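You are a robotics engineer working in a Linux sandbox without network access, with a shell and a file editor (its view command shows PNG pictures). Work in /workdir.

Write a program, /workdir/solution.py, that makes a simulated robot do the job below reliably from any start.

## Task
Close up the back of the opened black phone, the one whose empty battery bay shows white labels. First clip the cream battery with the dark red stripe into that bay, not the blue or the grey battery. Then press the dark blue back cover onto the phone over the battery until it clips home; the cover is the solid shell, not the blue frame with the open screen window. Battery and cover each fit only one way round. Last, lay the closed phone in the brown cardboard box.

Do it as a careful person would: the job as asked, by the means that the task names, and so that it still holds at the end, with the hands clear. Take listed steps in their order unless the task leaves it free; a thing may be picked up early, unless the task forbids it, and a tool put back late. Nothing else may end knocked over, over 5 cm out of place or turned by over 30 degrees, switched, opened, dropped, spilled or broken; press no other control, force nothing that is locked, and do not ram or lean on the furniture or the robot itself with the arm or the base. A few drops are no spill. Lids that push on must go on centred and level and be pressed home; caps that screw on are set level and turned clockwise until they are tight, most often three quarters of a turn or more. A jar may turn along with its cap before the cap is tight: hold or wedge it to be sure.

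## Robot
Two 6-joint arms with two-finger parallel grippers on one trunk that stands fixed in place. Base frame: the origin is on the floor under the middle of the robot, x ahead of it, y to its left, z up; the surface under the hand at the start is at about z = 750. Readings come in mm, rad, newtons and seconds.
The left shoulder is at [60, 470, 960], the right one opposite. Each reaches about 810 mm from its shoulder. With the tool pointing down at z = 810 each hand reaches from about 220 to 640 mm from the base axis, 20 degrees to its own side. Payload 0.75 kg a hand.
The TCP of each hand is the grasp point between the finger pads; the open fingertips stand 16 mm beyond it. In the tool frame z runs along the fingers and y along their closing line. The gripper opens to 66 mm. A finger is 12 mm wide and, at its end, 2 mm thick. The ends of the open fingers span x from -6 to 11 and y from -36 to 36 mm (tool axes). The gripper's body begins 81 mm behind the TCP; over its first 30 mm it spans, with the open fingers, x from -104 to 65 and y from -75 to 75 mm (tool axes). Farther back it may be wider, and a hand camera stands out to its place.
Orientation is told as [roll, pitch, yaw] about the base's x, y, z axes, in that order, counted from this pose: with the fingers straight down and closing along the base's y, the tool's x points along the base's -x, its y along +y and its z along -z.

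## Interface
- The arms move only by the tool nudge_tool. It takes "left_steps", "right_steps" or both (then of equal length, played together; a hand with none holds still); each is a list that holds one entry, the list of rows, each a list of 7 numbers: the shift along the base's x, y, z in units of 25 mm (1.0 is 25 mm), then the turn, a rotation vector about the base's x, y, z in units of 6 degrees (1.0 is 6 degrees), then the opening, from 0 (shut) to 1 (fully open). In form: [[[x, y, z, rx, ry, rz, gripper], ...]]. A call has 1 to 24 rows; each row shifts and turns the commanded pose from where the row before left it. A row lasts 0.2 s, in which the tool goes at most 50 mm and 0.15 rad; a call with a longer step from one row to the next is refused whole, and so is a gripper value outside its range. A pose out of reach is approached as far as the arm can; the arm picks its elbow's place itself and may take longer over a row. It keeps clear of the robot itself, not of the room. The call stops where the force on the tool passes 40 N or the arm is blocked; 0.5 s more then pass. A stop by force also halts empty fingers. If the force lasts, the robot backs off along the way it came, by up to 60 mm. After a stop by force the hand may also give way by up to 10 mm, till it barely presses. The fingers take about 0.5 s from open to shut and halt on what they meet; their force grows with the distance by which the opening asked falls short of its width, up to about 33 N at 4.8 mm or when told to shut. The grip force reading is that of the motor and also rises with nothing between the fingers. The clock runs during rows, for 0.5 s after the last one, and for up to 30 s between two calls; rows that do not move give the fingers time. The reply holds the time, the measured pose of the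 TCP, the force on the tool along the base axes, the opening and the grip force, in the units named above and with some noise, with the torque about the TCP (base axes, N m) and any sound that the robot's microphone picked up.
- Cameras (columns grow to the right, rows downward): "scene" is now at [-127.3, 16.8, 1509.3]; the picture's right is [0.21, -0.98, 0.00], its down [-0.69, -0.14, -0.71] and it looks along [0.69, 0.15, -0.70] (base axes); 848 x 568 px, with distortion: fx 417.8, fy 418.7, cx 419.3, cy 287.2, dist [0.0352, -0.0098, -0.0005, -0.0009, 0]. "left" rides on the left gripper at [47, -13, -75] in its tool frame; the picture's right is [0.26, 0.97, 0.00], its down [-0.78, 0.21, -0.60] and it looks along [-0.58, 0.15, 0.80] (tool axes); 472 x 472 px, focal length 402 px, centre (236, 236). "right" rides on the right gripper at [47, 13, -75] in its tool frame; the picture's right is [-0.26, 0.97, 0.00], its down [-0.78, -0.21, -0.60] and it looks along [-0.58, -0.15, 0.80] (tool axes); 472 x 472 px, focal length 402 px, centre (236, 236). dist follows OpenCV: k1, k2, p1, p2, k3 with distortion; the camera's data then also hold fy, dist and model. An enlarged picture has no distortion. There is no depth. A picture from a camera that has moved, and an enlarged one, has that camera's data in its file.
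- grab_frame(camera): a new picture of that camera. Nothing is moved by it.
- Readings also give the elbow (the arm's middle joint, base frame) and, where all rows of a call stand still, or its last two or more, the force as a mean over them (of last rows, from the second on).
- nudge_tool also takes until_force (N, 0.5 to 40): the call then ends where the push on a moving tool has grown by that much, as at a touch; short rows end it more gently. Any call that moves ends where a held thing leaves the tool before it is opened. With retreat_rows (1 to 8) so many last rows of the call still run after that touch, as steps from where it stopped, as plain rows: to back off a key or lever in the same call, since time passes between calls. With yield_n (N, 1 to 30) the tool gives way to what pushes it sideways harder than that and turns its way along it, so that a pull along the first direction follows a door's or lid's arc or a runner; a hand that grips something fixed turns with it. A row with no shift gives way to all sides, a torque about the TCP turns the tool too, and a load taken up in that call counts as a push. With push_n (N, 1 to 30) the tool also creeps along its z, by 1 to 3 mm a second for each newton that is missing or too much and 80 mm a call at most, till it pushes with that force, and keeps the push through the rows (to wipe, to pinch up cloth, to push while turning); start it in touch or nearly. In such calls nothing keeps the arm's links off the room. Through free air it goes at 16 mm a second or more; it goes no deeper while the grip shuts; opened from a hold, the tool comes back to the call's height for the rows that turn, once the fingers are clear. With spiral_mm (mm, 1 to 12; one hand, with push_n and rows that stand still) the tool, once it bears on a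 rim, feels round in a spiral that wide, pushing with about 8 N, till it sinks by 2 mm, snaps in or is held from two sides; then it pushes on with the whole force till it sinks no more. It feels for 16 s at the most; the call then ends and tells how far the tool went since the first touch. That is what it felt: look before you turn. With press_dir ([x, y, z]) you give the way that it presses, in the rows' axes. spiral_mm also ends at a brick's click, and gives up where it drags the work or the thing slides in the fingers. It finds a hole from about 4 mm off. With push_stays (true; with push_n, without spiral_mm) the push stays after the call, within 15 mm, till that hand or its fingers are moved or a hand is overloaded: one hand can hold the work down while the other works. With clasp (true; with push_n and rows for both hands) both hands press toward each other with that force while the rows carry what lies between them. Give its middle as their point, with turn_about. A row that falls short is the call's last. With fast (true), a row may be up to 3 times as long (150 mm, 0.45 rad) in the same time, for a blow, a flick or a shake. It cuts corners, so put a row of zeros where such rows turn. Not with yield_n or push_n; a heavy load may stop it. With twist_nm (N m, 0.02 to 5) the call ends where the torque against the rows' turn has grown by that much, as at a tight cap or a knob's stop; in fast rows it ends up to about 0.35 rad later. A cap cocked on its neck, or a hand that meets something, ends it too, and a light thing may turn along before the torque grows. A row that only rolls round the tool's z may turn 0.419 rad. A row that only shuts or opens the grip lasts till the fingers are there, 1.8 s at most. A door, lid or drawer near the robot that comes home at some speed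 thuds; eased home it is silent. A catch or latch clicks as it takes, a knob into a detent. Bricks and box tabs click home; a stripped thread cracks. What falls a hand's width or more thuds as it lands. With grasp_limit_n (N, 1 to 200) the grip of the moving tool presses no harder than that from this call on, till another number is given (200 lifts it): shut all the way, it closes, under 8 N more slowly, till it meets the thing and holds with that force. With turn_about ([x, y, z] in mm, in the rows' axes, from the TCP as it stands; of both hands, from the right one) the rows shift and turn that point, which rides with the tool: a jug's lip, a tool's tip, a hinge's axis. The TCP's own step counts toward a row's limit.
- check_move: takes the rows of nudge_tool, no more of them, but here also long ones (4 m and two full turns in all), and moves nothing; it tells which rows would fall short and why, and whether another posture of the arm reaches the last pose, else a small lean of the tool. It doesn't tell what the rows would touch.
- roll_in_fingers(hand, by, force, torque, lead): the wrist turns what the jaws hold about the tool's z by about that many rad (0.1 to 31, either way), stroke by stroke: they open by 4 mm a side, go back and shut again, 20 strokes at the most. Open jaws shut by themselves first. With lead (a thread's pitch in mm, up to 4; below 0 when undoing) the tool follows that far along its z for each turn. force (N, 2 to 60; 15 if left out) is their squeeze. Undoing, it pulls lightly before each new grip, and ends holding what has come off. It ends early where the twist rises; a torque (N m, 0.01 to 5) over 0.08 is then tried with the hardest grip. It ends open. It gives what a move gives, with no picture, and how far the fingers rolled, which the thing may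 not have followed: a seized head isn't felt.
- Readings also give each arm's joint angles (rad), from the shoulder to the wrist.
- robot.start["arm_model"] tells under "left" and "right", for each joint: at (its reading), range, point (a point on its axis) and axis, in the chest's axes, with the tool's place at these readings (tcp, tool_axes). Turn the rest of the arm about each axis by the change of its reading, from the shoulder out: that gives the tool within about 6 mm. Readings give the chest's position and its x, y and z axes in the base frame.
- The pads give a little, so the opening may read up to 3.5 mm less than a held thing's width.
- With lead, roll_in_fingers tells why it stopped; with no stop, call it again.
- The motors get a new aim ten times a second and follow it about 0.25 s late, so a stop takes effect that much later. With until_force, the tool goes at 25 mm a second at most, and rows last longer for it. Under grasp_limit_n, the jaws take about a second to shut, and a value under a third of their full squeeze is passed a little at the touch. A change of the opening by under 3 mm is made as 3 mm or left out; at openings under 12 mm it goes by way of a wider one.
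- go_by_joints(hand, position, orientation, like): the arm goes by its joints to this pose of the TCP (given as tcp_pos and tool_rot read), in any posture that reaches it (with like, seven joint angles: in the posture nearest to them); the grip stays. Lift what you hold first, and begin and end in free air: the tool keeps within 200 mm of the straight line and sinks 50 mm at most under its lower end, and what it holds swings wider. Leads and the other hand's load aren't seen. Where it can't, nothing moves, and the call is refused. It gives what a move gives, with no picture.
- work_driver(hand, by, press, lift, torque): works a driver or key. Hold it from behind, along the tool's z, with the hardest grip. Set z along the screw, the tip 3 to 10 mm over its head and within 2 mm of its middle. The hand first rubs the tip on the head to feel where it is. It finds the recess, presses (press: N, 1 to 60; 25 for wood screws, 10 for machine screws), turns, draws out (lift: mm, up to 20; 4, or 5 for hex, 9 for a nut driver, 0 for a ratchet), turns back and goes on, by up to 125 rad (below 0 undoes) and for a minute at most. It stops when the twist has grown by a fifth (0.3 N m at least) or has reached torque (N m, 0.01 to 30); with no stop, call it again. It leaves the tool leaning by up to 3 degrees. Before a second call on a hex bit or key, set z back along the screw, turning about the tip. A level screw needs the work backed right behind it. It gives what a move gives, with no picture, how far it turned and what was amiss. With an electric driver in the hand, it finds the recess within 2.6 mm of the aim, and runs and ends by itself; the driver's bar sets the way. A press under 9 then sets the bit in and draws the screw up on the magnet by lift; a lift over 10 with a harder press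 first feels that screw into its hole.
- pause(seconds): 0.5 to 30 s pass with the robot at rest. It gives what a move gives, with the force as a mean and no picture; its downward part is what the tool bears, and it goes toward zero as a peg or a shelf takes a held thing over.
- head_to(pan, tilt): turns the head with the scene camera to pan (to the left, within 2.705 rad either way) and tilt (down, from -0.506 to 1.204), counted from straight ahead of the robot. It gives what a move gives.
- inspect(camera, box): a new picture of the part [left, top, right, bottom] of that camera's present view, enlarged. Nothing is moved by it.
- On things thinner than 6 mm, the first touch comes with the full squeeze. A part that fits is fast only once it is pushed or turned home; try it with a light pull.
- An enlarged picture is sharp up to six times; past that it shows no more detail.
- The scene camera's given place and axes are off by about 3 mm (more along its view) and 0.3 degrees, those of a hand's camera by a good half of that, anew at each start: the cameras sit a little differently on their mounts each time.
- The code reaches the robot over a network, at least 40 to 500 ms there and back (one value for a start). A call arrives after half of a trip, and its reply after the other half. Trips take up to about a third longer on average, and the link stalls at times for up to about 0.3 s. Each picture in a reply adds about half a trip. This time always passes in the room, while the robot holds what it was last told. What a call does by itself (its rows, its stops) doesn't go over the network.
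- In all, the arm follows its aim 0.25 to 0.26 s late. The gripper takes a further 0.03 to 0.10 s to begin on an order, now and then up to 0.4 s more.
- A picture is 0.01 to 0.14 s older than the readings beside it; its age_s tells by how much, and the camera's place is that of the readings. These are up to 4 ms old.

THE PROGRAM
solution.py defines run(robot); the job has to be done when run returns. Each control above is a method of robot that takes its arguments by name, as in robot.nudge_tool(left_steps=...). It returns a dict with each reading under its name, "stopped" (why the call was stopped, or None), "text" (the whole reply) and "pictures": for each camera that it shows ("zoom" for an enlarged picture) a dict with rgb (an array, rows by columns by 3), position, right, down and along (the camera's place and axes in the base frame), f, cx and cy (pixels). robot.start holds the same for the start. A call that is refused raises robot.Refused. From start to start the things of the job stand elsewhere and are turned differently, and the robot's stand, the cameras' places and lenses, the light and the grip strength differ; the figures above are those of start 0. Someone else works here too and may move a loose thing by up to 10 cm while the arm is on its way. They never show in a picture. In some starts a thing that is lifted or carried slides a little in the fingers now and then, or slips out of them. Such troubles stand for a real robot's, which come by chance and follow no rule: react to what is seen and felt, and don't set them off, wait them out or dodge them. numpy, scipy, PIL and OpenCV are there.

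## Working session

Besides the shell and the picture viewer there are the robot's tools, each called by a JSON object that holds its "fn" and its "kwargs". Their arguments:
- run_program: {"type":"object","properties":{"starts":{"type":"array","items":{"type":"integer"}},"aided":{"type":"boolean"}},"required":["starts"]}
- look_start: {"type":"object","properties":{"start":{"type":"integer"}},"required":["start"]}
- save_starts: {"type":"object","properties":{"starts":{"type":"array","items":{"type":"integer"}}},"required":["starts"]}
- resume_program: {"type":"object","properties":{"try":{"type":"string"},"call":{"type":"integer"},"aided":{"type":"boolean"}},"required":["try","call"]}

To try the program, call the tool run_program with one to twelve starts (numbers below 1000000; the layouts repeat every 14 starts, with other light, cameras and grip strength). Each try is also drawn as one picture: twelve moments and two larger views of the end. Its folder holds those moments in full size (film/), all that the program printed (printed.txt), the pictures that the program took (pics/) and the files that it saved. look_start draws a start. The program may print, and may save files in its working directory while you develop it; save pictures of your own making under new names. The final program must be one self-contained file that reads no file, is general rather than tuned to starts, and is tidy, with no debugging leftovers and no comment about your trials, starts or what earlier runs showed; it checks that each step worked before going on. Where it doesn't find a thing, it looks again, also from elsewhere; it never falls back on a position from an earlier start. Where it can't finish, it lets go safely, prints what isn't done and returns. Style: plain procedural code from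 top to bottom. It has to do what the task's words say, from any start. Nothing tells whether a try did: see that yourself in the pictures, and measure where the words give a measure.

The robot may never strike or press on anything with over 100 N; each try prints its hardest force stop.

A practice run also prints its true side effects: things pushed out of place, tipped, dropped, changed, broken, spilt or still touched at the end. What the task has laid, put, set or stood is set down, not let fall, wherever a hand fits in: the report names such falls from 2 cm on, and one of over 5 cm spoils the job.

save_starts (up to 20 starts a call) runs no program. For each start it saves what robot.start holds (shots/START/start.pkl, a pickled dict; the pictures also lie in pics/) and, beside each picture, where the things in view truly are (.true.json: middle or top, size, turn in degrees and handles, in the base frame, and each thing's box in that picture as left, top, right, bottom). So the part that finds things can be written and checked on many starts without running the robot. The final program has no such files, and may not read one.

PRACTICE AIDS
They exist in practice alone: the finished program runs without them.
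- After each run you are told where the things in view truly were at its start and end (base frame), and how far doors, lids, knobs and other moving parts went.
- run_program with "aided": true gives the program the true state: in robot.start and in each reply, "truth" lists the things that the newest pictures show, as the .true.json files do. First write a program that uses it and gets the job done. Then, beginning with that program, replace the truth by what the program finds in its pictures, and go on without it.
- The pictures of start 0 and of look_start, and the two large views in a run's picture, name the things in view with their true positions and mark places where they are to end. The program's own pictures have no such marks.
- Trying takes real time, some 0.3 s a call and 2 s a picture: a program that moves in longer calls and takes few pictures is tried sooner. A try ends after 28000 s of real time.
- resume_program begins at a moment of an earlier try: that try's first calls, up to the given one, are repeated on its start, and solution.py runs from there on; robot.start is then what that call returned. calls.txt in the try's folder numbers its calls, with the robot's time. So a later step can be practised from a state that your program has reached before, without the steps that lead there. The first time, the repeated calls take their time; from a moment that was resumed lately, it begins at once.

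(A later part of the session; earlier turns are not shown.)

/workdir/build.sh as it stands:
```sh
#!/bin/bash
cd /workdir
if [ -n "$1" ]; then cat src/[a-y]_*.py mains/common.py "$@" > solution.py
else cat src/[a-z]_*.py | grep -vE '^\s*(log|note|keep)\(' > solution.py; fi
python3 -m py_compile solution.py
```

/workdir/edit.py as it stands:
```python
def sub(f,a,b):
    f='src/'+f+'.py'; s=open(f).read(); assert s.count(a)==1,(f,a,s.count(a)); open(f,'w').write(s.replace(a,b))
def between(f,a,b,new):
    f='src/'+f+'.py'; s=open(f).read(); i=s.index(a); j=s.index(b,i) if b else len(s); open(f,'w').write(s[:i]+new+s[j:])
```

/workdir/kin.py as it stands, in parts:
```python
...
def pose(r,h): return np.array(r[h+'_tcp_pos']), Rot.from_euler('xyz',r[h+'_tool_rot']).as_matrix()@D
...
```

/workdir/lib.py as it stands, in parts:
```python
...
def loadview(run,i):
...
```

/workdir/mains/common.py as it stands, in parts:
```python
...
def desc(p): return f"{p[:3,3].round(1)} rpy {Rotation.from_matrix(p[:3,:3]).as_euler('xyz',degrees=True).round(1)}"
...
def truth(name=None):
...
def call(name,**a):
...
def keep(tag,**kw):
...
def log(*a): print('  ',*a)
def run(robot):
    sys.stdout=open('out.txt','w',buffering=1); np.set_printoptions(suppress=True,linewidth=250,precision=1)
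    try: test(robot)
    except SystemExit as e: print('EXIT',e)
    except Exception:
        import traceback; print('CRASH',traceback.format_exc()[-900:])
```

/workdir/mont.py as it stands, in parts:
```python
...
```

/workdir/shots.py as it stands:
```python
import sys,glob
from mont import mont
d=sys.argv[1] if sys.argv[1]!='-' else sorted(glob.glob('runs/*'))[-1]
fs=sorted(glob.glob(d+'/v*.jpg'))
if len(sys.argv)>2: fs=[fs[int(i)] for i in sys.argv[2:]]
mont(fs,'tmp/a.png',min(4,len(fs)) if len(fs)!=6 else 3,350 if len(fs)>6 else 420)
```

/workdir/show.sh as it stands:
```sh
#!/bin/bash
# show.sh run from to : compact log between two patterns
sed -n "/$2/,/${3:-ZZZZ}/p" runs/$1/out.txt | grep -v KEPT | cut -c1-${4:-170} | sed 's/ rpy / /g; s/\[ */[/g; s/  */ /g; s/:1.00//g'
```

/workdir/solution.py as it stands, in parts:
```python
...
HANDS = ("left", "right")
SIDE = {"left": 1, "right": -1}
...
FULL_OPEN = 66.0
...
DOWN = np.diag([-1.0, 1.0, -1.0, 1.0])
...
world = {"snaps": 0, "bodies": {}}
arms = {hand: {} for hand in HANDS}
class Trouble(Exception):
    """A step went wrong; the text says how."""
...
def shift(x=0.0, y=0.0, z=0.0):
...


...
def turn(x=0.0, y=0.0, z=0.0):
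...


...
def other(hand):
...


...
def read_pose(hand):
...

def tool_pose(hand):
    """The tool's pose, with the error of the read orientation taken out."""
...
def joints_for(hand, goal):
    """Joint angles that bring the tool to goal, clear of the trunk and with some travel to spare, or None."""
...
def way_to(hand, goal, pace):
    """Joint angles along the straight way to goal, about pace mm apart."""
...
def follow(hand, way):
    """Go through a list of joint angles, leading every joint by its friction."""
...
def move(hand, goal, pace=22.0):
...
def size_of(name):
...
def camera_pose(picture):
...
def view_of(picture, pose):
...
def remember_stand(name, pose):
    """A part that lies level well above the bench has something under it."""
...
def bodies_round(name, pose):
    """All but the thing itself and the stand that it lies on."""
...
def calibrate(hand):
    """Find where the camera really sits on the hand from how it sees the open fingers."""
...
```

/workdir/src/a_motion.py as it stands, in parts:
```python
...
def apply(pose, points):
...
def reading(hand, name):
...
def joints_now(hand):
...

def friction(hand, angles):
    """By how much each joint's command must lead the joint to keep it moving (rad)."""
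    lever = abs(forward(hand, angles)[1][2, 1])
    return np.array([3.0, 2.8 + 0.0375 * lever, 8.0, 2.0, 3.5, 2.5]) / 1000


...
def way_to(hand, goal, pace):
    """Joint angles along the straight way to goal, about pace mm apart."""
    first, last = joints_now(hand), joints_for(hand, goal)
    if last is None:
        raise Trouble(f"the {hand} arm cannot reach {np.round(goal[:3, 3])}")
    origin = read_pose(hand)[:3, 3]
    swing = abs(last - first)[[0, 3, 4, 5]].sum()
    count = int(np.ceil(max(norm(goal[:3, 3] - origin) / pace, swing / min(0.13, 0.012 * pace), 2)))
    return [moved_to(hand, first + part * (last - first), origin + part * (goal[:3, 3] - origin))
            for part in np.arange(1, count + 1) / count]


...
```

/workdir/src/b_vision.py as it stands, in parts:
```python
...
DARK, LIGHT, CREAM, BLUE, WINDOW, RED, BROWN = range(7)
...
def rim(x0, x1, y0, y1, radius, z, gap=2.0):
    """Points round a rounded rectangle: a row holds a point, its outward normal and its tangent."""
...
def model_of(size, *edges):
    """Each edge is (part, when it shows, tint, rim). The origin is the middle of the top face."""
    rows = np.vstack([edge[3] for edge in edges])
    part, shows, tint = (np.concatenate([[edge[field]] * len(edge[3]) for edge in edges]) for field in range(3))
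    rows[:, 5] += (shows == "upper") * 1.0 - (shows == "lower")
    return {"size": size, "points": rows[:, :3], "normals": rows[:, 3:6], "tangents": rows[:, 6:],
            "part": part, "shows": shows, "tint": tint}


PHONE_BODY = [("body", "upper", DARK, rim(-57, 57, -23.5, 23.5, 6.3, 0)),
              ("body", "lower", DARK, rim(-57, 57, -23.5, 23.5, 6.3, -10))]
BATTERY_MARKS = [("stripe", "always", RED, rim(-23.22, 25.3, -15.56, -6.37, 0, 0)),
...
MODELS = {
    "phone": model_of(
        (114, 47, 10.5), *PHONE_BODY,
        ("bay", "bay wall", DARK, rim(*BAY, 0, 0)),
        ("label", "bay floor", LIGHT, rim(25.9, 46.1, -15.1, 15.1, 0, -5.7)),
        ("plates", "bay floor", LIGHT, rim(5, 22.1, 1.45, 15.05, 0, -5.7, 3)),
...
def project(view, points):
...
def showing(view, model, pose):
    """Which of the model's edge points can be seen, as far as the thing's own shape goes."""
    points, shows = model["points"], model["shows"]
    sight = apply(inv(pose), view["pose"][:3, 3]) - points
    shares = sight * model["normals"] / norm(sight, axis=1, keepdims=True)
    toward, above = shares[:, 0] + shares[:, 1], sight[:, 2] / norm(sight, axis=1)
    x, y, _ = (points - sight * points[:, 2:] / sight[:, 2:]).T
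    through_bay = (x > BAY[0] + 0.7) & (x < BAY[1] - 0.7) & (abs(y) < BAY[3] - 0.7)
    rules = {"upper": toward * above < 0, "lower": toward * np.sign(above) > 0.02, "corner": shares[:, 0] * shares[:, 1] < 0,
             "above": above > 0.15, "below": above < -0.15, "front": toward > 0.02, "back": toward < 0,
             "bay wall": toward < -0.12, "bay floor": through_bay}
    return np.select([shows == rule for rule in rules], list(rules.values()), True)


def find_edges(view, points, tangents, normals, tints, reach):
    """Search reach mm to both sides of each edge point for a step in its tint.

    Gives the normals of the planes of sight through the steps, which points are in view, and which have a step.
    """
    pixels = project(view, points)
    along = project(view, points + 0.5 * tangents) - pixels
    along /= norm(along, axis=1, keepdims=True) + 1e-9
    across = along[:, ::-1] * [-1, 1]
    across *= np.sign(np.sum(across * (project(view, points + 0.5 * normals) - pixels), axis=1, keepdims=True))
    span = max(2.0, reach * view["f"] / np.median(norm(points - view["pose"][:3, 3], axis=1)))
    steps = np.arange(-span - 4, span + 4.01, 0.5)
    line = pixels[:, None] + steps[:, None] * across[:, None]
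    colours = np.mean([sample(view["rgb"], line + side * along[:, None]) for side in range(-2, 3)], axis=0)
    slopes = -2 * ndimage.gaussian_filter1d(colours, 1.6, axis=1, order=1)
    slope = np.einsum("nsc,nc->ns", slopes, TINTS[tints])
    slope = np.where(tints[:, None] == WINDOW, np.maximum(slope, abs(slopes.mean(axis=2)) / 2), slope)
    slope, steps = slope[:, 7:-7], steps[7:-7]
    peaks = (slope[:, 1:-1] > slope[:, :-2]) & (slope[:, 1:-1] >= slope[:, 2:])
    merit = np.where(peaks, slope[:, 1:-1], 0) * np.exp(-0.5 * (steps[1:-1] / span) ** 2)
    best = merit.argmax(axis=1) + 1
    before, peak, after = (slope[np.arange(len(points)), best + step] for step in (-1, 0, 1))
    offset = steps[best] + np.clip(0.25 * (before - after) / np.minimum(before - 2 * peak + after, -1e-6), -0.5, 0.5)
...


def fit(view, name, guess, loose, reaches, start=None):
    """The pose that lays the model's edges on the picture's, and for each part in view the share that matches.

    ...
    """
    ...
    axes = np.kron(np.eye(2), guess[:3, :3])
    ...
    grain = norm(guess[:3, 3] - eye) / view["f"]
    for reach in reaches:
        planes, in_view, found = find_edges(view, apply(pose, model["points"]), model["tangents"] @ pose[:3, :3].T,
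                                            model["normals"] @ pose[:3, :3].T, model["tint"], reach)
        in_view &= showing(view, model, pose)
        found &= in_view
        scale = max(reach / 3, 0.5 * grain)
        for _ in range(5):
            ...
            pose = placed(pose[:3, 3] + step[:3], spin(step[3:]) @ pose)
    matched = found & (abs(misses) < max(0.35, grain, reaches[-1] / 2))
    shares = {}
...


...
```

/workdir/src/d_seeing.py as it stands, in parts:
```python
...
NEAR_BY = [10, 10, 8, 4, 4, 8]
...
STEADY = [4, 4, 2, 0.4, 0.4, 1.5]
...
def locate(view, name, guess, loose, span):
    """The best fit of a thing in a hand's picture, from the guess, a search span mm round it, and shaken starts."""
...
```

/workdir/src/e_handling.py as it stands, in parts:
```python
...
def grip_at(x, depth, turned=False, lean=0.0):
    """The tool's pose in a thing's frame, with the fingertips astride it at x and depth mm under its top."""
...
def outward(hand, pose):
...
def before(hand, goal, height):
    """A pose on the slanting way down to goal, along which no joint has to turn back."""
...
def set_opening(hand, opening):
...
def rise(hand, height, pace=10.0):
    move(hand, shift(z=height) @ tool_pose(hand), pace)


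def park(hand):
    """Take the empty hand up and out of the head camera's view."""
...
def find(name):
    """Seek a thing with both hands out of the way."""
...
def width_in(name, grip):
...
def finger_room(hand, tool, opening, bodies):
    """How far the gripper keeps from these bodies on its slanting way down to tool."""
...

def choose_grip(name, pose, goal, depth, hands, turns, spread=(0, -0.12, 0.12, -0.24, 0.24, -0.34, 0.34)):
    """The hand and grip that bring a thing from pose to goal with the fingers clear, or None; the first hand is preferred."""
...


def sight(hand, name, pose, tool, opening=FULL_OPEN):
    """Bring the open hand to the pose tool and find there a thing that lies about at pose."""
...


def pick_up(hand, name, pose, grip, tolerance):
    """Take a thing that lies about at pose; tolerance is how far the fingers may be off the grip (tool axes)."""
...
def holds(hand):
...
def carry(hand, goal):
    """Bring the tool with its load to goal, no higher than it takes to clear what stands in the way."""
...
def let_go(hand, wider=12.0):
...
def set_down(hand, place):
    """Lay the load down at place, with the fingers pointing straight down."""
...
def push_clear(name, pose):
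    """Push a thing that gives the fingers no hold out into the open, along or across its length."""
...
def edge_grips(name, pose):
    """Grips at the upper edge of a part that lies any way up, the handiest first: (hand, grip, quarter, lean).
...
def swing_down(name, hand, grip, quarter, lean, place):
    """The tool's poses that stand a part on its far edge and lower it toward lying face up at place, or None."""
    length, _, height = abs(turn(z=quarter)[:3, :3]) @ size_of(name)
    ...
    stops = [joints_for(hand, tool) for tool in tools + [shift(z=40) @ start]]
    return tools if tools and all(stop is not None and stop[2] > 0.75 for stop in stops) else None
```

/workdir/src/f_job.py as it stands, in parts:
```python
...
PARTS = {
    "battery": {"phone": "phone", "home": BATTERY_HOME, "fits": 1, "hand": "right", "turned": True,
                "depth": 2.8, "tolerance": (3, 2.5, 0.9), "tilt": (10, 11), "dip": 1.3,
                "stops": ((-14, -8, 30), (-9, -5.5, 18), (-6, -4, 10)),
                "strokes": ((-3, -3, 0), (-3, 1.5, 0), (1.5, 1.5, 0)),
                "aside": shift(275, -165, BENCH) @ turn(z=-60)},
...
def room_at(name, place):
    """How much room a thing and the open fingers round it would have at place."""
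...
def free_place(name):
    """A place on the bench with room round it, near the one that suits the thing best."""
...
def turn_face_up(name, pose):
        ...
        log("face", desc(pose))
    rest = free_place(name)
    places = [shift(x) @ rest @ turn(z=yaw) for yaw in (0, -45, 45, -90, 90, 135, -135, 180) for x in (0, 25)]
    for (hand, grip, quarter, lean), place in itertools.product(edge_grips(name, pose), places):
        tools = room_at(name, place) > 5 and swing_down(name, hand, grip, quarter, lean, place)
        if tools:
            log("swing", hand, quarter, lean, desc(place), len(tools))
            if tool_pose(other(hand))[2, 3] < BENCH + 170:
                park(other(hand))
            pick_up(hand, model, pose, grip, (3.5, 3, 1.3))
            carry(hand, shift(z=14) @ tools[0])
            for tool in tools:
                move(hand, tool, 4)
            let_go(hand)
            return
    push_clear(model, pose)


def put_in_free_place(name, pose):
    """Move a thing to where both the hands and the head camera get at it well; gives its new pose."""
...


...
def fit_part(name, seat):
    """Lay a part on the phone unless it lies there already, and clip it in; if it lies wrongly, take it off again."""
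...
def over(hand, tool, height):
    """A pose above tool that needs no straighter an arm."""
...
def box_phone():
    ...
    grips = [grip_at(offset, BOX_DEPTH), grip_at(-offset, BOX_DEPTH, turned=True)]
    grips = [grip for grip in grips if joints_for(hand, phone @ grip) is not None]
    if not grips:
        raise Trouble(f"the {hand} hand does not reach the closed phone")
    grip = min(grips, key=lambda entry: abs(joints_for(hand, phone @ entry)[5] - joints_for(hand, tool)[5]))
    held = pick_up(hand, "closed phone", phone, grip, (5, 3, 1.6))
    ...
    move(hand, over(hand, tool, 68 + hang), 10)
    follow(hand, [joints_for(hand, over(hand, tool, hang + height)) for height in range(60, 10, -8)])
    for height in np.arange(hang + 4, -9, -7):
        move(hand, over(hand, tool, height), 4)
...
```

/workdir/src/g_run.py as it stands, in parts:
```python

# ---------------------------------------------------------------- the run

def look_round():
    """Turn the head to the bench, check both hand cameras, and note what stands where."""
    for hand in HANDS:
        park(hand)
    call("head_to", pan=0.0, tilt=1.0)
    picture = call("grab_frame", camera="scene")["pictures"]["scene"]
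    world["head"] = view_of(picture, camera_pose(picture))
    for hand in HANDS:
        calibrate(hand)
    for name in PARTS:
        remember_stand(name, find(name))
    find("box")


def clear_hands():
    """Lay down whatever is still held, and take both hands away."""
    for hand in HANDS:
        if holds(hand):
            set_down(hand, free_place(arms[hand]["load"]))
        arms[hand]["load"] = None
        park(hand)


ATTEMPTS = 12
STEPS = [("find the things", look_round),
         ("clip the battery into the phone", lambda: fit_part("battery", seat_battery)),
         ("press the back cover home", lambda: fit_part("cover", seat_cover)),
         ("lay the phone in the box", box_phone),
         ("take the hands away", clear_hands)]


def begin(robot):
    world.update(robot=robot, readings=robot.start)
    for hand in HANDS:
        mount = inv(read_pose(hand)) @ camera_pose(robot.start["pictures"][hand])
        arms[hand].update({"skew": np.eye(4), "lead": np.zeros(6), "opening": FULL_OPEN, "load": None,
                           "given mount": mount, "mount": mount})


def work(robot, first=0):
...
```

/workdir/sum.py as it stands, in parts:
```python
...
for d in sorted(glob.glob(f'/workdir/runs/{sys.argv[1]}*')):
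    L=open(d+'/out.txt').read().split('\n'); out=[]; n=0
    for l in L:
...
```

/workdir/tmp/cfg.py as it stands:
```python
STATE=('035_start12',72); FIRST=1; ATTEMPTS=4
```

View /workdir/runs/042_start12/film.png

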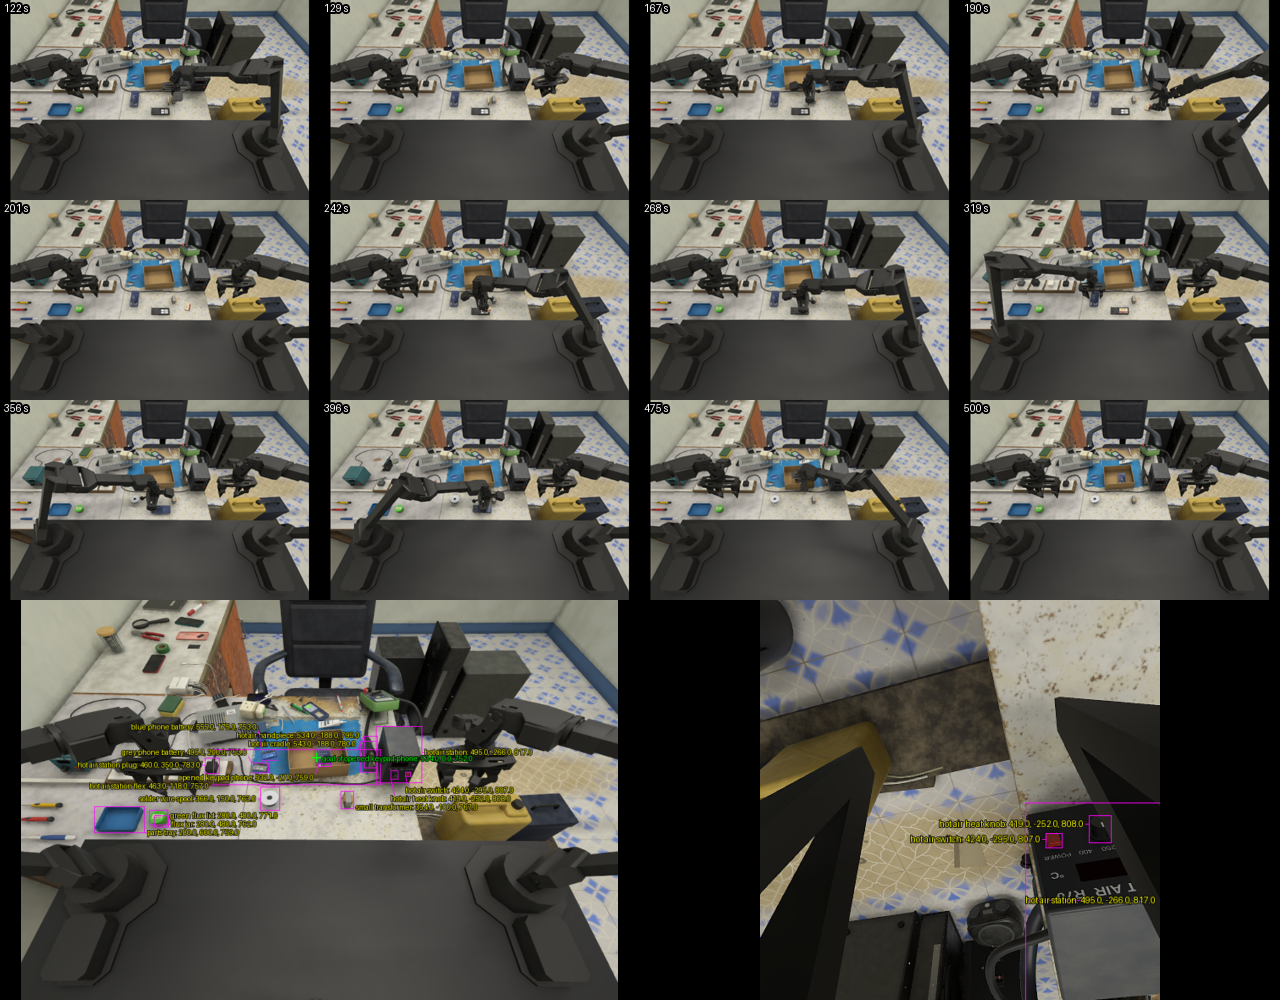

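```bash
cd /workdir && ./show.sh 042_start12 "STEP press" "STEP lay" 150 | head -60
```

```text
 STEP press the back cover home
 [34] #158 cover [340.7 147. 785.2] [0.4 0.7 -0.1] body windows 
 [35] #159 cover [340.4 146.9 785.7] [0.5 0.6 -0.2] body windows TRUE [350, 150] top 784 yaw 0 tilt 0
 [36] #160 loaded phone [267.7 -10.6 757. ] [-0.9 0.4 -90.8] battery body cap stripe 
 [37] #161 loaded phone [267.7 -10.5 757.3] [-0.6 0. -91. ] battery:0.70 body cap stripe TRUE [275, -9] top 761 yaw -91 tilt 1
 [38] #164 loaded phone [275.1 -6.7 755.2] [0.6 2.5 -94.5] battery body cap stripe:0.91 
 [39] #166 loaded phone [280.1 -7.5 758.9] [-0.3 0.1 -91. ] battery body cap:0.71 stripe:0.91 
 [40] #168 loaded phone [280.8 -7.6 759.1] [-0.2 0.2 -90.6] battery:0.97 body:0.99 cap:0.71 stripe:0.93 
 [41] #170 loaded phone [281.3 -8.5 757.6] [0.5 -0.4 -91. ] battery:0.99 body:0.78 cap stripe 
 [42] #174 cover [354.9 153.6 783.8] [0.4 0.1 0.1] body:0.93 windows 
 [43] #176 cover [353.3 152.8 783.3] [0.3 0.4 -0.1] body:0.90 windows 
 [44] #178 cover [353.2 152.6 782.8] [0.3 0.3 -0.1] body:0.91 windows 
 [45] #180 cover [352.9 152.4 782.8] [0.4 0.3 -0.2] body:0.92 windows 
 miss [-0.1 -0.7 -0.7]
 [46] #183 cover [352.5 151.3 799. ] [0.1 0.4 -0.4] body:0.72 windows 
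 [47] #185 cover [264. 95. 802.3] [6.4 -2.8 -91.2] body windows 
 [48] #186 loaded phone [280.5 -7.1 758.9] [-0.2 0.1 -91.2] battery body:0.95 stripe:0.80 
 moved [-0.4 0.3 0. ] [0.1 -0. -0.3]
 [49] #188 cover [267.1 34. 785. ] [7.9 -2.6 -90.7] body windows 
 [50] #189 plain phone [280.8 -7.6 759.1] [-0.2 0.2 -90.6] body:0.00 
 moved [0. 0. -0.] [-0. 0. 0.]
 [51] #191 cover [273.5 -0. 774.5] [8.3 -3.7 -90.6] body windows:0.90 
 [52] #192 plain phone [281.3 -8.5 757.6] [0.5 -0.4 -91. ] body:0.00 
 moved [0. 0. 0.] [-0. 0. -0.]
 off plan [0.2 0.3 0. ] [-0.1 -0.2 -0. ][-6.7 14.7 4.3]
 off plan [-0.7 1.1 -0.3] [0.1 0. -0.1][-6.4 18.2 3.5]
 off plan [0.8 0.2 -0.5] [0.2 -0.1 -0.2][-7.5 14. 4.9]
 off plan [-0.8 0.8 -0.5] [0. 0.2 -0.1][-8.2 17. 4.9]
 [53] #201 cover [285.9 -13.2 765. ] [9.7 -2.8 -91.5] body windows 
 SEAT cover [4.7 4.8 5.8] [9.2 -2.4 -0.5] [6.3 8.2] true [-4. -4. 6.] yaw -1 tilt 10
 [54] #209 cover [296. -13.1 762.4] [0.6 -2.4 -90.3] body windows 
 SEAT cover [4.4 14.8 3.1] [0.1 -2. 0.7] [5.5 0.1] true [-4. 1. 4.] yaw 0 tilt 3
 [55] #217 cover [294.4 -22.5 760.6] [-0.3 1.8 -91.1] body windows 
 SEAT cover [13.8 13.4 1.2] [-0.9 2.2 -0.2] [-3.2 -0.8] true [0. -0. 2.] yaw 0 tilt 1
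 press [-7. 14. 3.4] [293.9 -26.2 776.7]
 press [-4.3 12.3 9.5] [293.9 -26.1 776.6]
 press [-1.2 2.8 12.8] [293.9 -26.1 776.4]
 press [-3.7 7.6 15.9] [293.9 -26.1 776.3]
 # 225 395.8 None ['heard: snap']
 press [1.3 -1.4 17.8] [294. -25.6 775.7]
 [56] #231 cover [294.4 -22. 759.7] [0.1 0.8 -91.1] body windows 
 SEAT cover [-0.5 0. -0.8] [-0.4 1.2 -0.2] [-1.2 -0.4] true [-1. -0. 2.] yaw 0 tilt 1
 STEP lay the phone in the box
```

```bash
cd /workdir && python3 shots.py runs/042_start12 39 40 41 53
```

```text
(no output)
```

View /workdir/tmp/a.png

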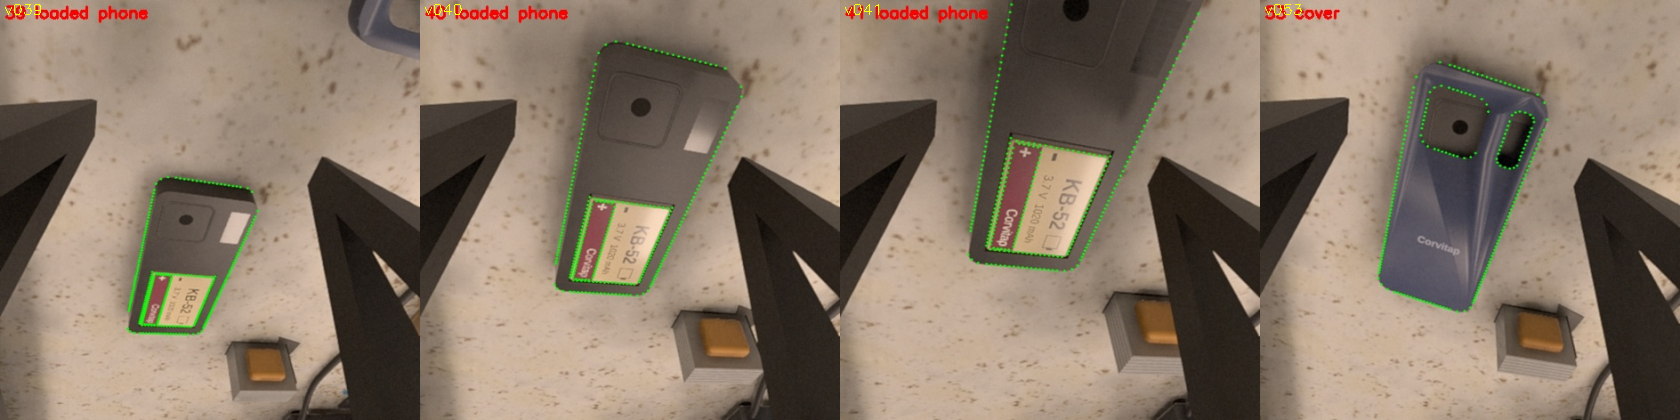

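```bash
cd /workdir && cat > t_reh.py <<'EOF'
from lib import *
import re
for d in sorted(glob.glob('runs/038*')+glob.glob('runs/042*')):
    L=[l for l in open(d+'/out.txt') if re.match(r'\s+\[\d+\] #',l)]
    idx=[int(re.match(r'\s+\[(\d+)\]',l).group(1)) for l in L]
    names=[re.match(r'\s+\[\d+\] #\d+ ([a-z ]+) \[',l).group(1) for l in L]
    for k in range(len(L)-4):
        if names[k:k+4]==['loaded phone']*4 and names[k+4]=='cover':
            out=[]
            for model,loose in (('loaded phone',STEADY),('plain phone',STEADY),('plain phone',[2,2,0.7,.4,.4,1])):
                v,n,p,a=loadview(d,idx[k+1]); row=[p[:3,3]]; ms=[]
                for j in (2,3):
                    v,n,_,a=loadview(d,idx[k+j]); p,s=locate(v,model,p,loose,0); row.append(p[:3,3]); ms.append(round(s['body'],2))
                out.append(f"{np.diff(row,axis=0).round(1).tolist()} {ms}".replace('np.float64','').replace(' ',''))
            print(d[-7:],' | '.join(out))
EOF
python3 t_reh.py
```

```text
start21 [[-0.5,-0.4,-0.0],[-0.4,0.3,-0.1]][(1.0),(0.95)] | [[-0.5,-0.4,-0.1],[-0.4,0.3,-0.2]][(1.0),(0.95)] | [[-0.5,-0.4,-0.0],[-0.4,0.3,-0.2]][(1.0),(0.95)]
start22 [[-0.1,-0.3,-0.2],[-0.1,0.2,-0.2]][(0.94),(0.84)] | [[-0.2,-0.3,-0.1],[-0.1,0.3,-0.3]][(0.95),(0.85)] | [[-0.2,-0.3,-0.1],[-0.1,0.3,-0.3]][(0.95),(0.85)]
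start23 [[-0.3,-0.4,0.3],[-0.3,0.4,-0.4]][(0.97),(0.84)] | [[-0.3,-0.4,0.2],[1.1,-2.5,-2.9]][(0.98),(0.91)] | [[-0.3,-0.4,0.2],[1.1,-2.2,-2.7]][(0.98),(0.91)]
start24 [[-0.1,-0.5,0.1],[-0.2,0.2,0.1]][(0.87),(0.81)] | [[-0.2,-0.4,0.2],[-0.3,0.2,0.1]][(0.86),(0.8)] | [[-0.2,-0.5,0.2],[-0.3,0.2,0.1]][(0.86),(0.8)]
start25 [[-0.6,-0.2,0.3],[-0.1,-0.0,0.2]][(1.0),(0.92)] | [[-0.7,-0.2,0.4],[1.3,-2.9,-2.3]][(1.0),(0.98)] | [[-0.7,-0.2,0.4],[1.3,-2.6,-2.1]][(1.0),(0.98)]
start26 [[0.5,-0.1,-0.7],[0.1,-0.5,-1.0]][(1.0),(0.95)] | [[0.4,-0.2,-0.6],[0.4,-1.4,-1.4]][(1.0),(0.99)] | [[0.4,-0.2,-0.5],[0.4,-1.3,-1.3]][(1.0),(0.99)]
start27 [[-0.4,-0.3,0.1],[-0.0,0.3,0.3]][(0.98),(0.92)] | [[-0.4,-0.3,0.1],[-0.1,0.4,0.3]][(0.98),(0.93)] | [[-0.4,-0.3,0.1],[-0.1,0.4,0.3]][(0.98),(0.92)]
start28 [[-0.3,-0.2,-0.6],[-0.4,0.3,0.0]][(1.0),(0.89)] | [[-0.3,-0.2,-0.6],[1.0,-2.6,-2.5]][(1.0),(0.97)] | [[-0.3,-0.2,-0.6],[0.9,-2.3,-2.4]][(1.0),(0.97)]
start12 [[0.7,-0.1,0.2],[0.4,-0.9,-1.4]][(0.99),(0.78)] | [[0.6,-0.1,0.4],[0.9,-2.0,-1.9]][(0.99),(0.99)] | [[0.6,-0.1,0.3],[0.9,-1.9,-1.8]][(0.99),(0.99)]
```

```bash
cd /workdir && cat > t_reh2.py <<'EOF'
from lib import *
import re
ims=[]
for d in [glob.glob('runs/038*25')[0],'runs/042_start12']:
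    L=[l for l in open(d+'/out.txt') if re.match(r'\s+\[\d+\] #',l)]
    idx=[int(re.match(r'\s+\[(\d+)\]',l).group(1)) for l in L]
    names=[re.match(r'\s+\[\d+\] #\d+ ([a-z ]+) \[',l).group(1) for l in L]
    for k in range(len(L)-4):
        if names[k:k+4]==['loaded phone']*4 and names[k+4]=='cover':
            v,n,p2,a=loadview(d,idx[k+2]); v,n,p,a=loadview(d,idx[k+3])
            p=p2
            m=MODELS[n]; s=showing(v,m,p); K=3
            im=cv2.resize((255*(v['rgb'][...,::-1]/255.)**.7).astype(np.uint8),None,fx=K,fy=K,interpolation=cv2.INTER_CUBIC)
            for a in project(v,apply(p,m['points'][s]))[::2]: cv2.circle(im,(int(a[0]*K),int(a[1]*K)),1,(0,255,0),-1)
            ims.append(im[:330*K,130*K:420*K])
cv2.imwrite('tmp/a.png',np.hstack(ims))
EOF
python3 t_reh2.py
```

```text
(no output)
```

View /workdir/tmp/a.png

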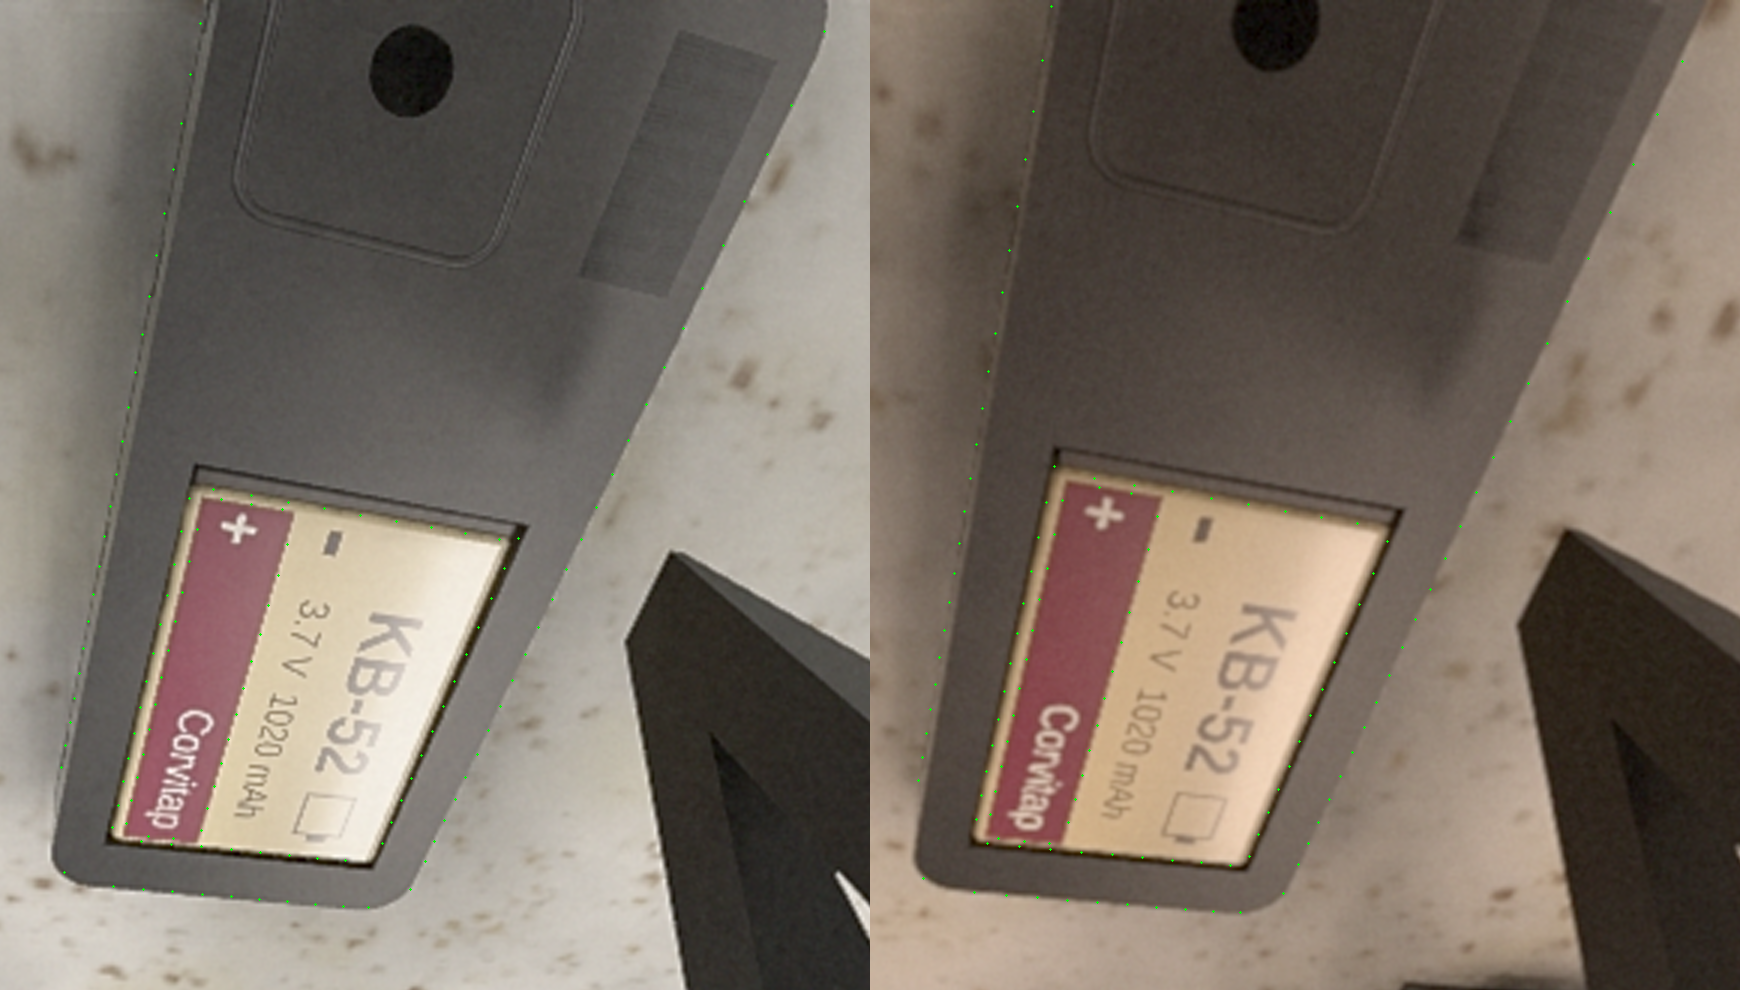

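```bash
cd /workdir && cat > t_reh3.py <<'EOF'
from lib import *
import re,lib
src=open('src/b_vision.py').read()
def variant(up,lo):
    def showing2(view, model, pose):
        s=lib_showing(view,model,pose)
        if model['size'][2]!=10.5: return s
        sight = apply(inv(pose), view["pose"][:3, 3]) - model['points']
        sh_ = sight * model["normals"] / norm(sight, axis=1, keepdims=True); t=sh_[:,0]+sh_[:,1]
        return np.where(model['shows']=='upper',t<up,np.where(model['shows']=='lower',t>lo,s))
    return showing2
lib_showing=lib.showing
D=[]
for d in sorted(glob.glob('runs/038*')+glob.glob('runs/042*')+glob.glob('runs/035*')):
    L=[l for l in open(d+'/out.txt') if re.match(r'\s+\[\d+\] #',l)]
    idx=[int(re.match(r'\s+\[(\d+)\]',l).group(1)) for l in L]
    names=[re.match(r'\s+\[\d+\] #\d+ ([a-z ]+) \[',l).group(1) for l in L]
    for k in range(len(L)-4):
        if (names[k:k+4]==['loaded phone']*4 and names[k+4]=='cover') or (names[k:k+4]==['phone']*4 and names[k+4]=='battery' and 'TRUE' not in L[k+1]):
            D.append((names[k],[loadview(d,idx[k+j]) for j in (1,2,3)]))
for up,lo in ((0,.02),(0,.25),(.1,.25),(.15,.25),(.2,.2),(.15,.35),(.25,.35)):
    lib.showing=variant(up,lo)
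    for kind in ('loaded phone','phone'):
        dd=[];ms=[]
        for n,V in D:
            if n!=kind: continue
            row=[];m=[]; p=V[0][3][0]
            for j,(v,_,_,a) in enumerate(V):
                p,s=lib.locate(v,n,p,STEADY if j else NEAR_BY,0); row.append(p[:3,3]); m.append(s['body'])
            dd.append(np.diff(row,axis=0)); ms.append(m)
        dd=np.array(dd); print(up,lo,kind,len(dd),'mean',dd.mean(0).ravel(),'sd',dd.std(0).ravel(),'share',np.mean(ms,0),np.min(ms,0))
EOF
python3 t_reh3.py
```

```text
0 0.02 loaded phone 19 mean [-0.41 -0.25 -0.04 -0.04 -0.15 -0.39] sd [0.41 0.14 0.27 0.27 0.5  0.51] share [1.   0.95 0.74] [0.99 0.87 0.47]
0 0.02 phone 21 mean [-0.21  0.01 -0.03 -0.13  0.03  0.91] sd [0.21 0.12 0.18 0.62 0.92 3.23] share [1.   1.   0.97] [0.97 0.94 0.37]
0 0.25 loaded phone 19 mean [-0.43 -0.09  0.02 -0.12 -0.11 -0.21] sd [0.42 0.17 0.27 0.18 0.18 0.2 ] share [0.99 0.93 0.83] [0.98 0.79 0.68]
0 0.25 phone 21 mean [-0.21  0.02 -0.05 -0.13  0.03  0.91] sd [0.21 0.12 0.17 0.62 0.92 3.23] share [1.   1.   0.97] [0.97 0.94 0.37]
0.1 0.25 loaded phone 19 mean [-0.48  0.01  0.1  -0.12 -0.1  -0.22] sd [0.43 0.18 0.27 0.18 0.21 0.22] share [0.99 0.94 0.88] [0.98 0.82 0.78]
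0.1 0.25 phone 21 mean [-0.21  0.04 -0.07 -0.13  0.03  0.9 ] sd [0.21 0.12 0.17 0.62 0.91 3.23] share [1.   1.   0.97] [0.97 0.94 0.37]
0.15 0.25 loaded phone 19 mean [-0.47  0.01  0.1  -0.13 -0.1  -0.22] sd [0.41 0.15 0.29 0.18 0.2  0.2 ] share [0.96 0.87 0.87] [0.82 0.72 0.77]
0.15 0.25 phone 21 mean [-0.21  0.04 -0.07 -0.13  0.03  0.9 ] sd [0.21 0.12 0.17 0.62 0.91 3.23] share [1.   1.   0.97] [0.97 0.94 0.37]
0.2 0.2 loaded phone 19 mean [-0.48  0.03  0.11 -0.12 -0.12 -0.23] sd [0.41 0.17 0.28 0.18 0.22 0.2 ] share [0.96 0.88 0.87] [0.82 0.72 0.77]
0.2 0.2 phone 21 mean [-0.21  0.04 -0.07 -0.13  0.03  0.9 ] sd [0.21 0.12 0.17 0.62 0.91 3.23] share [1.   1.   0.97] [0.97 0.94 0.37]
0.15 0.35 loaded phone 19 mean [-0.47  0.01  0.09 -0.13 -0.09 -0.22] sd [0.4  0.18 0.26 0.17 0.17 0.18] share [0.96 0.86 0.87] [0.82 0.69 0.77]
0.15 0.35 phone 21 mean [-0.21  0.04 -0.07 -0.13  0.03  0.9 ] sd [0.21 0.12 0.17 0.62 0.91 3.23] share [1.   1.   0.97] [0.97 0.94 0.37]
0.25 0.35 loaded phone 19 mean [-0.47  0.01  0.1  -0.13 -0.1  -0.22] sd [0.4  0.18 0.26 0.17 0.17 0.18] share [0.96 0.85 0.87] [0.82 0.68 0.77]
0.25 0.35 phone 21 mean [-0.21  0.04 -0.07 -0.13  0.03  0.9 ] sd [0.21 0.12 0.17 0.62 0.91 3.23] share [1.   1.   0.97] [0.97 0.94 0.37]
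```

```bash
cd /workdir && grep -E "\] #[0-9]+ phone .*body:0\.[0-6]" runs/03[58]*/out.txt | cut -c1-190 | head; cat > /tmp/e.py <<'EOF'
from edit import *
sub('b_vision','''PHONE_BODY = [("body", "upper", DARK, rim(-57, 57, -23.5, 23.5, 6.3, 0)),
              ("body", "lower", DARK, rim(-57, 57, -23.5, 23.5, 6.3, -10))]''','''PHONE_BODY = [("body", "upper", DARK, rim(-57, 57, -23.5, 23.5, 6.3, 0)),
              ("body", "glossy wall", DARK, rim(-57, 57, -23.5, 23.5, 6.3, -10))]''')
sub('b_vision','''"bay wall": toward < -0.12,''','''"glossy wall": toward > 0.25, "bay wall": toward < -0.12,''')
sub('b_vision','''(shows == "upper") * 1.0 - (shows == "lower")''','''(shows == "upper") * 1.0 - np.isin(shows, ("lower", "glossy wall"))''')
EOF
PYTHONPATH=. python3 /tmp/e.py
```

```text
runs/035_start8/out.txt:  [14] #28 phone [275.5  -8.2 773.3] rpy [ 0.8 -0.1 17.6] bay:0.94 body:0.31 label:0.48 plates:0.09 
```

```bash
cd /workdir && grep -h calibrated runs/03[58]*/out.txt | awk '{printf "%s %.2f; ", $2,$3}'; echo; for i in 0 5 9; do python3 -c "
import pickle;s=pickle.load(open('shots/$i/start.pkl','rb'));print(s['left_tcp_pos'],s['right_tcp_pos'],s['head pan, tilt'])"; done; cat runs/038_start21/calls.txt | head -12 | cut -c1-120
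```

```text
left 1.00; right 1.00; left 0.99; right 1.00; left 0.94; right 1.00; left 1.00; right 1.00; left 1.00; right 0.97; left 1.00; right 1.00; left 1.00; right 1.00; left 1.00; right 0.99; left 1.00; right 1.00; left 1.00; right 1.00; left 0.99; right 1.00; left 1.00; right 1.00; 
[363.4, 207.2, 1004.4] [322.7, -146.5, 1021.6] [0.206, 0.782]
[340.0, 100.2, 1026.1] [377.6, -179.4, 988.6] [0.134, 0.962]
[330.6, 127.5, 1049.6] [271.0, -102.9, 1063.6] [0.157, 1.005]
1 2.5 s nudge_tool
2 5.0 s nudge_tool
3 6.4 s head_to
4 6.7 s grab_frame
5 7.1 s grab_frame
6 7.6 s grab_frame
7 8.2 s inspect
8 9.7 s inspect
9 11.3 s inspect
10 12.9 s inspect
11 13.6 s inspect
12 14.4 s inspect
```

```bash
cd /workdir && cat > /tmp/e.py <<'EOF'
from edit import *
sub('e_handling','''    move(hand, shift(z=height) @ tool_pose(hand), pace)
''','''    """Lift the hand, drawing it in a little where the arm would become too straight."""
    tool = tool_pose(hand)
    for back in np.linspace(0, 0.5 * height, 6):
        goal = shift(*-back * outward(hand, tool), height) @ tool
        angles = joints_for(hand, goal)
        if angles is not None and angles[2] > 0.72:
            break
    move(hand, goal, pace)
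''')
between('f_job','    rest = free_place(name)\n','def put_in_free_place','''    rest = free_place(name)
    places = [shift(x) @ rest @ turn(z=yaw) for yaw in (0, -45, 45, -90, 90, 135, -135, 180) for x in (0, 25)]
    swings = [(hand, grip, swing_down(name, hand, grip, quarter, lean, place))
              for hand, grip, quarter, lean in edge_grips(name, pose)[:4] for place in places if room_at(name, place) > 5]
    hand, grip, tools = max(swings, key=lambda swing: len(swing[2]), default=(None, None, []))
    if not tools:
        return push_clear(model, pose)
    log("swing", hand, desc(grip), desc(tools[0] @ inv(grip)), len(tools))
    park(other(hand))
    pick_up(hand, model, pose, grip, (3.5, 3, 1.3))
    carry(hand, shift(z=14) @ tools[0])
    for tool in tools:
        move(hand, tool, 4)
    let_go(hand)


''')
sub('e_handling','''lying face up at place, or None."""''','''lying face up at place, as far as they can."""''')
sub('e_handling','''    return tools if tools and all(stop is not None and stop[2] > 0.75 for stop in stops) else None''','''    return tools if all(stop is not None and stop[2] > 0.75 for stop in stops) else []''')
sub('f_job','''    grips = [grip for grip in grips if joints_for(hand, phone @ grip) is not None]
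    if not grips:
        raise Trouble(f"the {hand} hand does not reach the closed phone")
''','''    grips = [grip for grip in grips if can_grip(hand, "closed phone", phone, grip)]
    if not grips:
        put_in_free_place("closed phone", phone)
        raise Trouble(f"the closed phone lay awkwardly for the {hand} hand")
''')
between('e_handling','def choose_grip','def sight','''def can_grip(hand, name, pose, grip):
    """The room that the fingers have for this grip; 0 if the thing lies too steeply or the arm does not reach."""
    stops = [joints_for(hand, before(hand, pose @ grip, height)) for height in (0, 45)]
    room = finger_room(hand, pose @ grip, min(width_in(name, grip) + 15, FULL_OPEN), bodies_round(name, pose))
    return room * (room > 2 and all(stop is not None for stop in stops) and abs(pose[2, 1]) < 0.25 and pose[2, 2] > 0.85)


def choose_grip(name, pose, goal, depth, hands, turns, spread=(0, -0.12, 0.12, -0.24, 0.24, -0.34, 0.34)):
    """The hand and grip that bring a thing from pose to goal with the fingers clear, or None; the first hand is preferred."""
    options = []
    for hand, turned, x in itertools.product(hands, turns, size_of(name)[0] * np.array(spread)):
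        grip = grip_at(x, depth, turned)
        room, last = can_grip(hand, name, pose, grip), joints_for(hand, shift(z=5) @ goal @ grip)
        if room and last is not None:
            first = joints_for(hand, pose @ grip)
            cost = 4 * hands.index(hand) + 2 * abs(last[5] - first[5]) + 0.15 * abs(x) + 2 * max(0, 10 - room)
            options.append((cost + 40 * max(0, 0.8 - first[2]), hand, grip))
    return min(options, key=lambda option: option[0])[1:] if options else None


''')
s=open('src/e_handling.py').read().replace('can_grip','grip_room'); open('src/e_handling.py','w').write(s)
s=open('src/f_job.py').read().replace('can_grip','grip_room'); open('src/f_job.py','w').write(s)
sub('f_job','''    follow(hand, [joints_for(hand, over(hand, tool, hang + height)) for height in range(60, 10, -8)])
''','''    follow(hand, [way_to(hand, over(hand, tool, hang + height), 99)[-1] for height in range(60, 10, -8)])
''')
open('src/g_run.py','w').write('''

# ---------------------------------------------------------------- the run

def look_round():
    """Turn the head to the bench, check both hand cameras, and note what stands where."""
    for hand in HANDS:
        set_opening(hand, FULL_OPEN)
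        park(hand)
    call("head_to", pan=0.0, tilt=1.0)
    picture = call("grab_frame", camera="scene")["pictures"]["scene"]
    world["head"] = view_of(picture, camera_pose(picture))
    for hand in HANDS:
        if not calibrate(hand):
            move(hand, shift(260, SIDE[hand] * 90, 900) @ DOWN, 35)
            calibrate(hand)
            park(hand)
    for name in PARTS:
        remember_stand(name, find(name))
    find("box")


def clear_hands():
    """Lay down whatever is still held, and take both hands away."""
    for hand in HANDS:
        if holds(hand):
            set_down(hand, free_place(arms[hand]["load"]))
        arms[hand]["load"] = None
        park(hand)


STEPS = [("find the things", look_round),
         ("clip the battery into the phone", lambda: fit_part("battery", seat_battery)),
         ("press the back cover home", lambda: fit_part("cover", seat_cover)),
         ("lay the phone in the box", box_phone)]
ATTEMPTS = 12


def achieve(text, step):
    """Do a step, and after any trouble do it anew from where things now lie; tells whether it was done."""
    for attempt in range(ATTEMPTS):
        try:
            if attempt:
                keep("trouble", step=text)
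                clear_hands()
            step()
            return True
        except (Trouble, world["robot"].Refused, np.linalg.LinAlgError, cv2.error) as trouble:
            print(f"Trouble while trying to {text}: {trouble}")
            log(truth())
    return False


def begin(robot):
    world.update(robot=robot, readings=robot.start, bodies={})
    for hand in HANDS:
        mount = inv(read_pose(hand)) @ camera_pose(robot.start["pictures"][hand])
        arms[hand].update({"skew": np.eye(4), "lead": np.zeros(6), "opening": FULL_OPEN, "load": None,
                           "given mount": mount, "mount": mount})
''')
open('src/z_run.py','w').write('''

def run(robot):
    begin(robot)
    undone = [text for text, _ in STEPS]
    for text, step in STEPS:
        world["snaps"] = 0
        if not achieve(text, step):
            break
        undone.remove(text)
    if not achieve("take the hands away", clear_hands):
        undone.append("take the hands away")
    print("Not done: " + ", ".join(undone) if undone else "Done.")
''')
s=open('mains/common.py').read()
s=s.replace("def run(robot):",'''def work(robot,first=0):
    ok=True
    for index,(text,step) in list(enumerate(STEPS))[first:]:
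        log("STEP",text); world["snaps"]=0
        ok=achieve(text,step)
        if not ok: print("Not done:",text); break
        keep(f"step{index}")
    if achieve("take the hands away",clear_hands) and ok: print("Done.")
def run(robot):''')
open('mains/common.py','w').write(s)
EOF
PYTHONPATH=. python3 /tmp/e.py && ./build.sh && python3 -m pyflakes solution.py 2>&1 | head; wc solution.py
```

```text
python3.13: No module named pyflakes
 1383  8740 65829 solution.py
```

```bash
cd /workdir && cat > /tmp/e.py <<'EOF'
from edit import *
sub('a_motion','''def friction(hand, angles):''','''def reach(hand, goal):
    angles = joints_for(hand, goal)
    if angles is None:
        raise Trouble(f"the {hand} arm cannot reach {np.round(goal[:3, 3])}")
    return angles


def friction(hand, angles):''')
sub('a_motion','''    first, last = joints_now(hand), joints_for(hand, goal)
    if last is None:
        raise Trouble(f"the {hand} arm cannot reach {np.round(goal[:3, 3])}")
''','''    first, last = joints_now(hand), reach(hand, goal)
''')
sub('f_job','way_to(hand, over(hand, tool, hang + height), 99)[-1]','reach(hand, over(hand, tool, hang + height))')
s=open('src/b_vision.py').read()
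s=s.replace('tints, reach):','tints, scope):').replace('Search reach mm','Search scope mm').replace('max(2.0, reach * view','max(2.0, scope * view').replace('loose, reaches, start','loose, scopes, start').replace('for reach in reaches','for scope in scopes').replace('model["tint"], reach)','model["tint"], scope)').replace('max(reach / 3','max(scope / 3').replace('reaches[-1]','scopes[-1]')
open('src/b_vision.py','w').write(s)
EOF
PYTHONPATH=. python3 /tmp/e.py; grep -n "reach" src/b_vision.py
cat > mains/flip.py <<'EOF'
def test(robot):
    begin(robot); look_round()
    name='battery'; pose=put_in_free_place(name,find(name))
    pose=pose@shift(z=-5)@turn(x=180); model='tumbled battery'
    rest=free_place(name)
    places=[shift(x)@rest@turn(z=yaw) for yaw in (0,-45,45,-90,90,135,-135,180) for x in (0,25)]
    swings=[(hand,grip,swing_down(name,hand,grip,quarter,lean,place)) for hand,grip,quarter,lean in edge_grips(name,pose)[:4] for place in places if room_at(name,place)>5]
    hand,grip,tools=max(swings,key=lambda s:len(s[2]))
    log('swing',hand,desc(grip),desc(tools[0]@inv(grip)),len(tools))
    pick_up(hand,model,pose,grip,(3.5,3,1.3)); carry(hand,shift(z=14)@tools[0])
    for tool in tools: move(hand,tool,4); log(reading(hand,'contact_force'))
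    let_go(hand); clear_hands(); log('FLIPPED',truth()); keep('flipped')
    work(robot,1)
EOF
echo "ATTEMPTS=5" > tmp/cfg.py; ./build.sh mains/flip.py tmp/cfg.py
```

```text
(no output)
```

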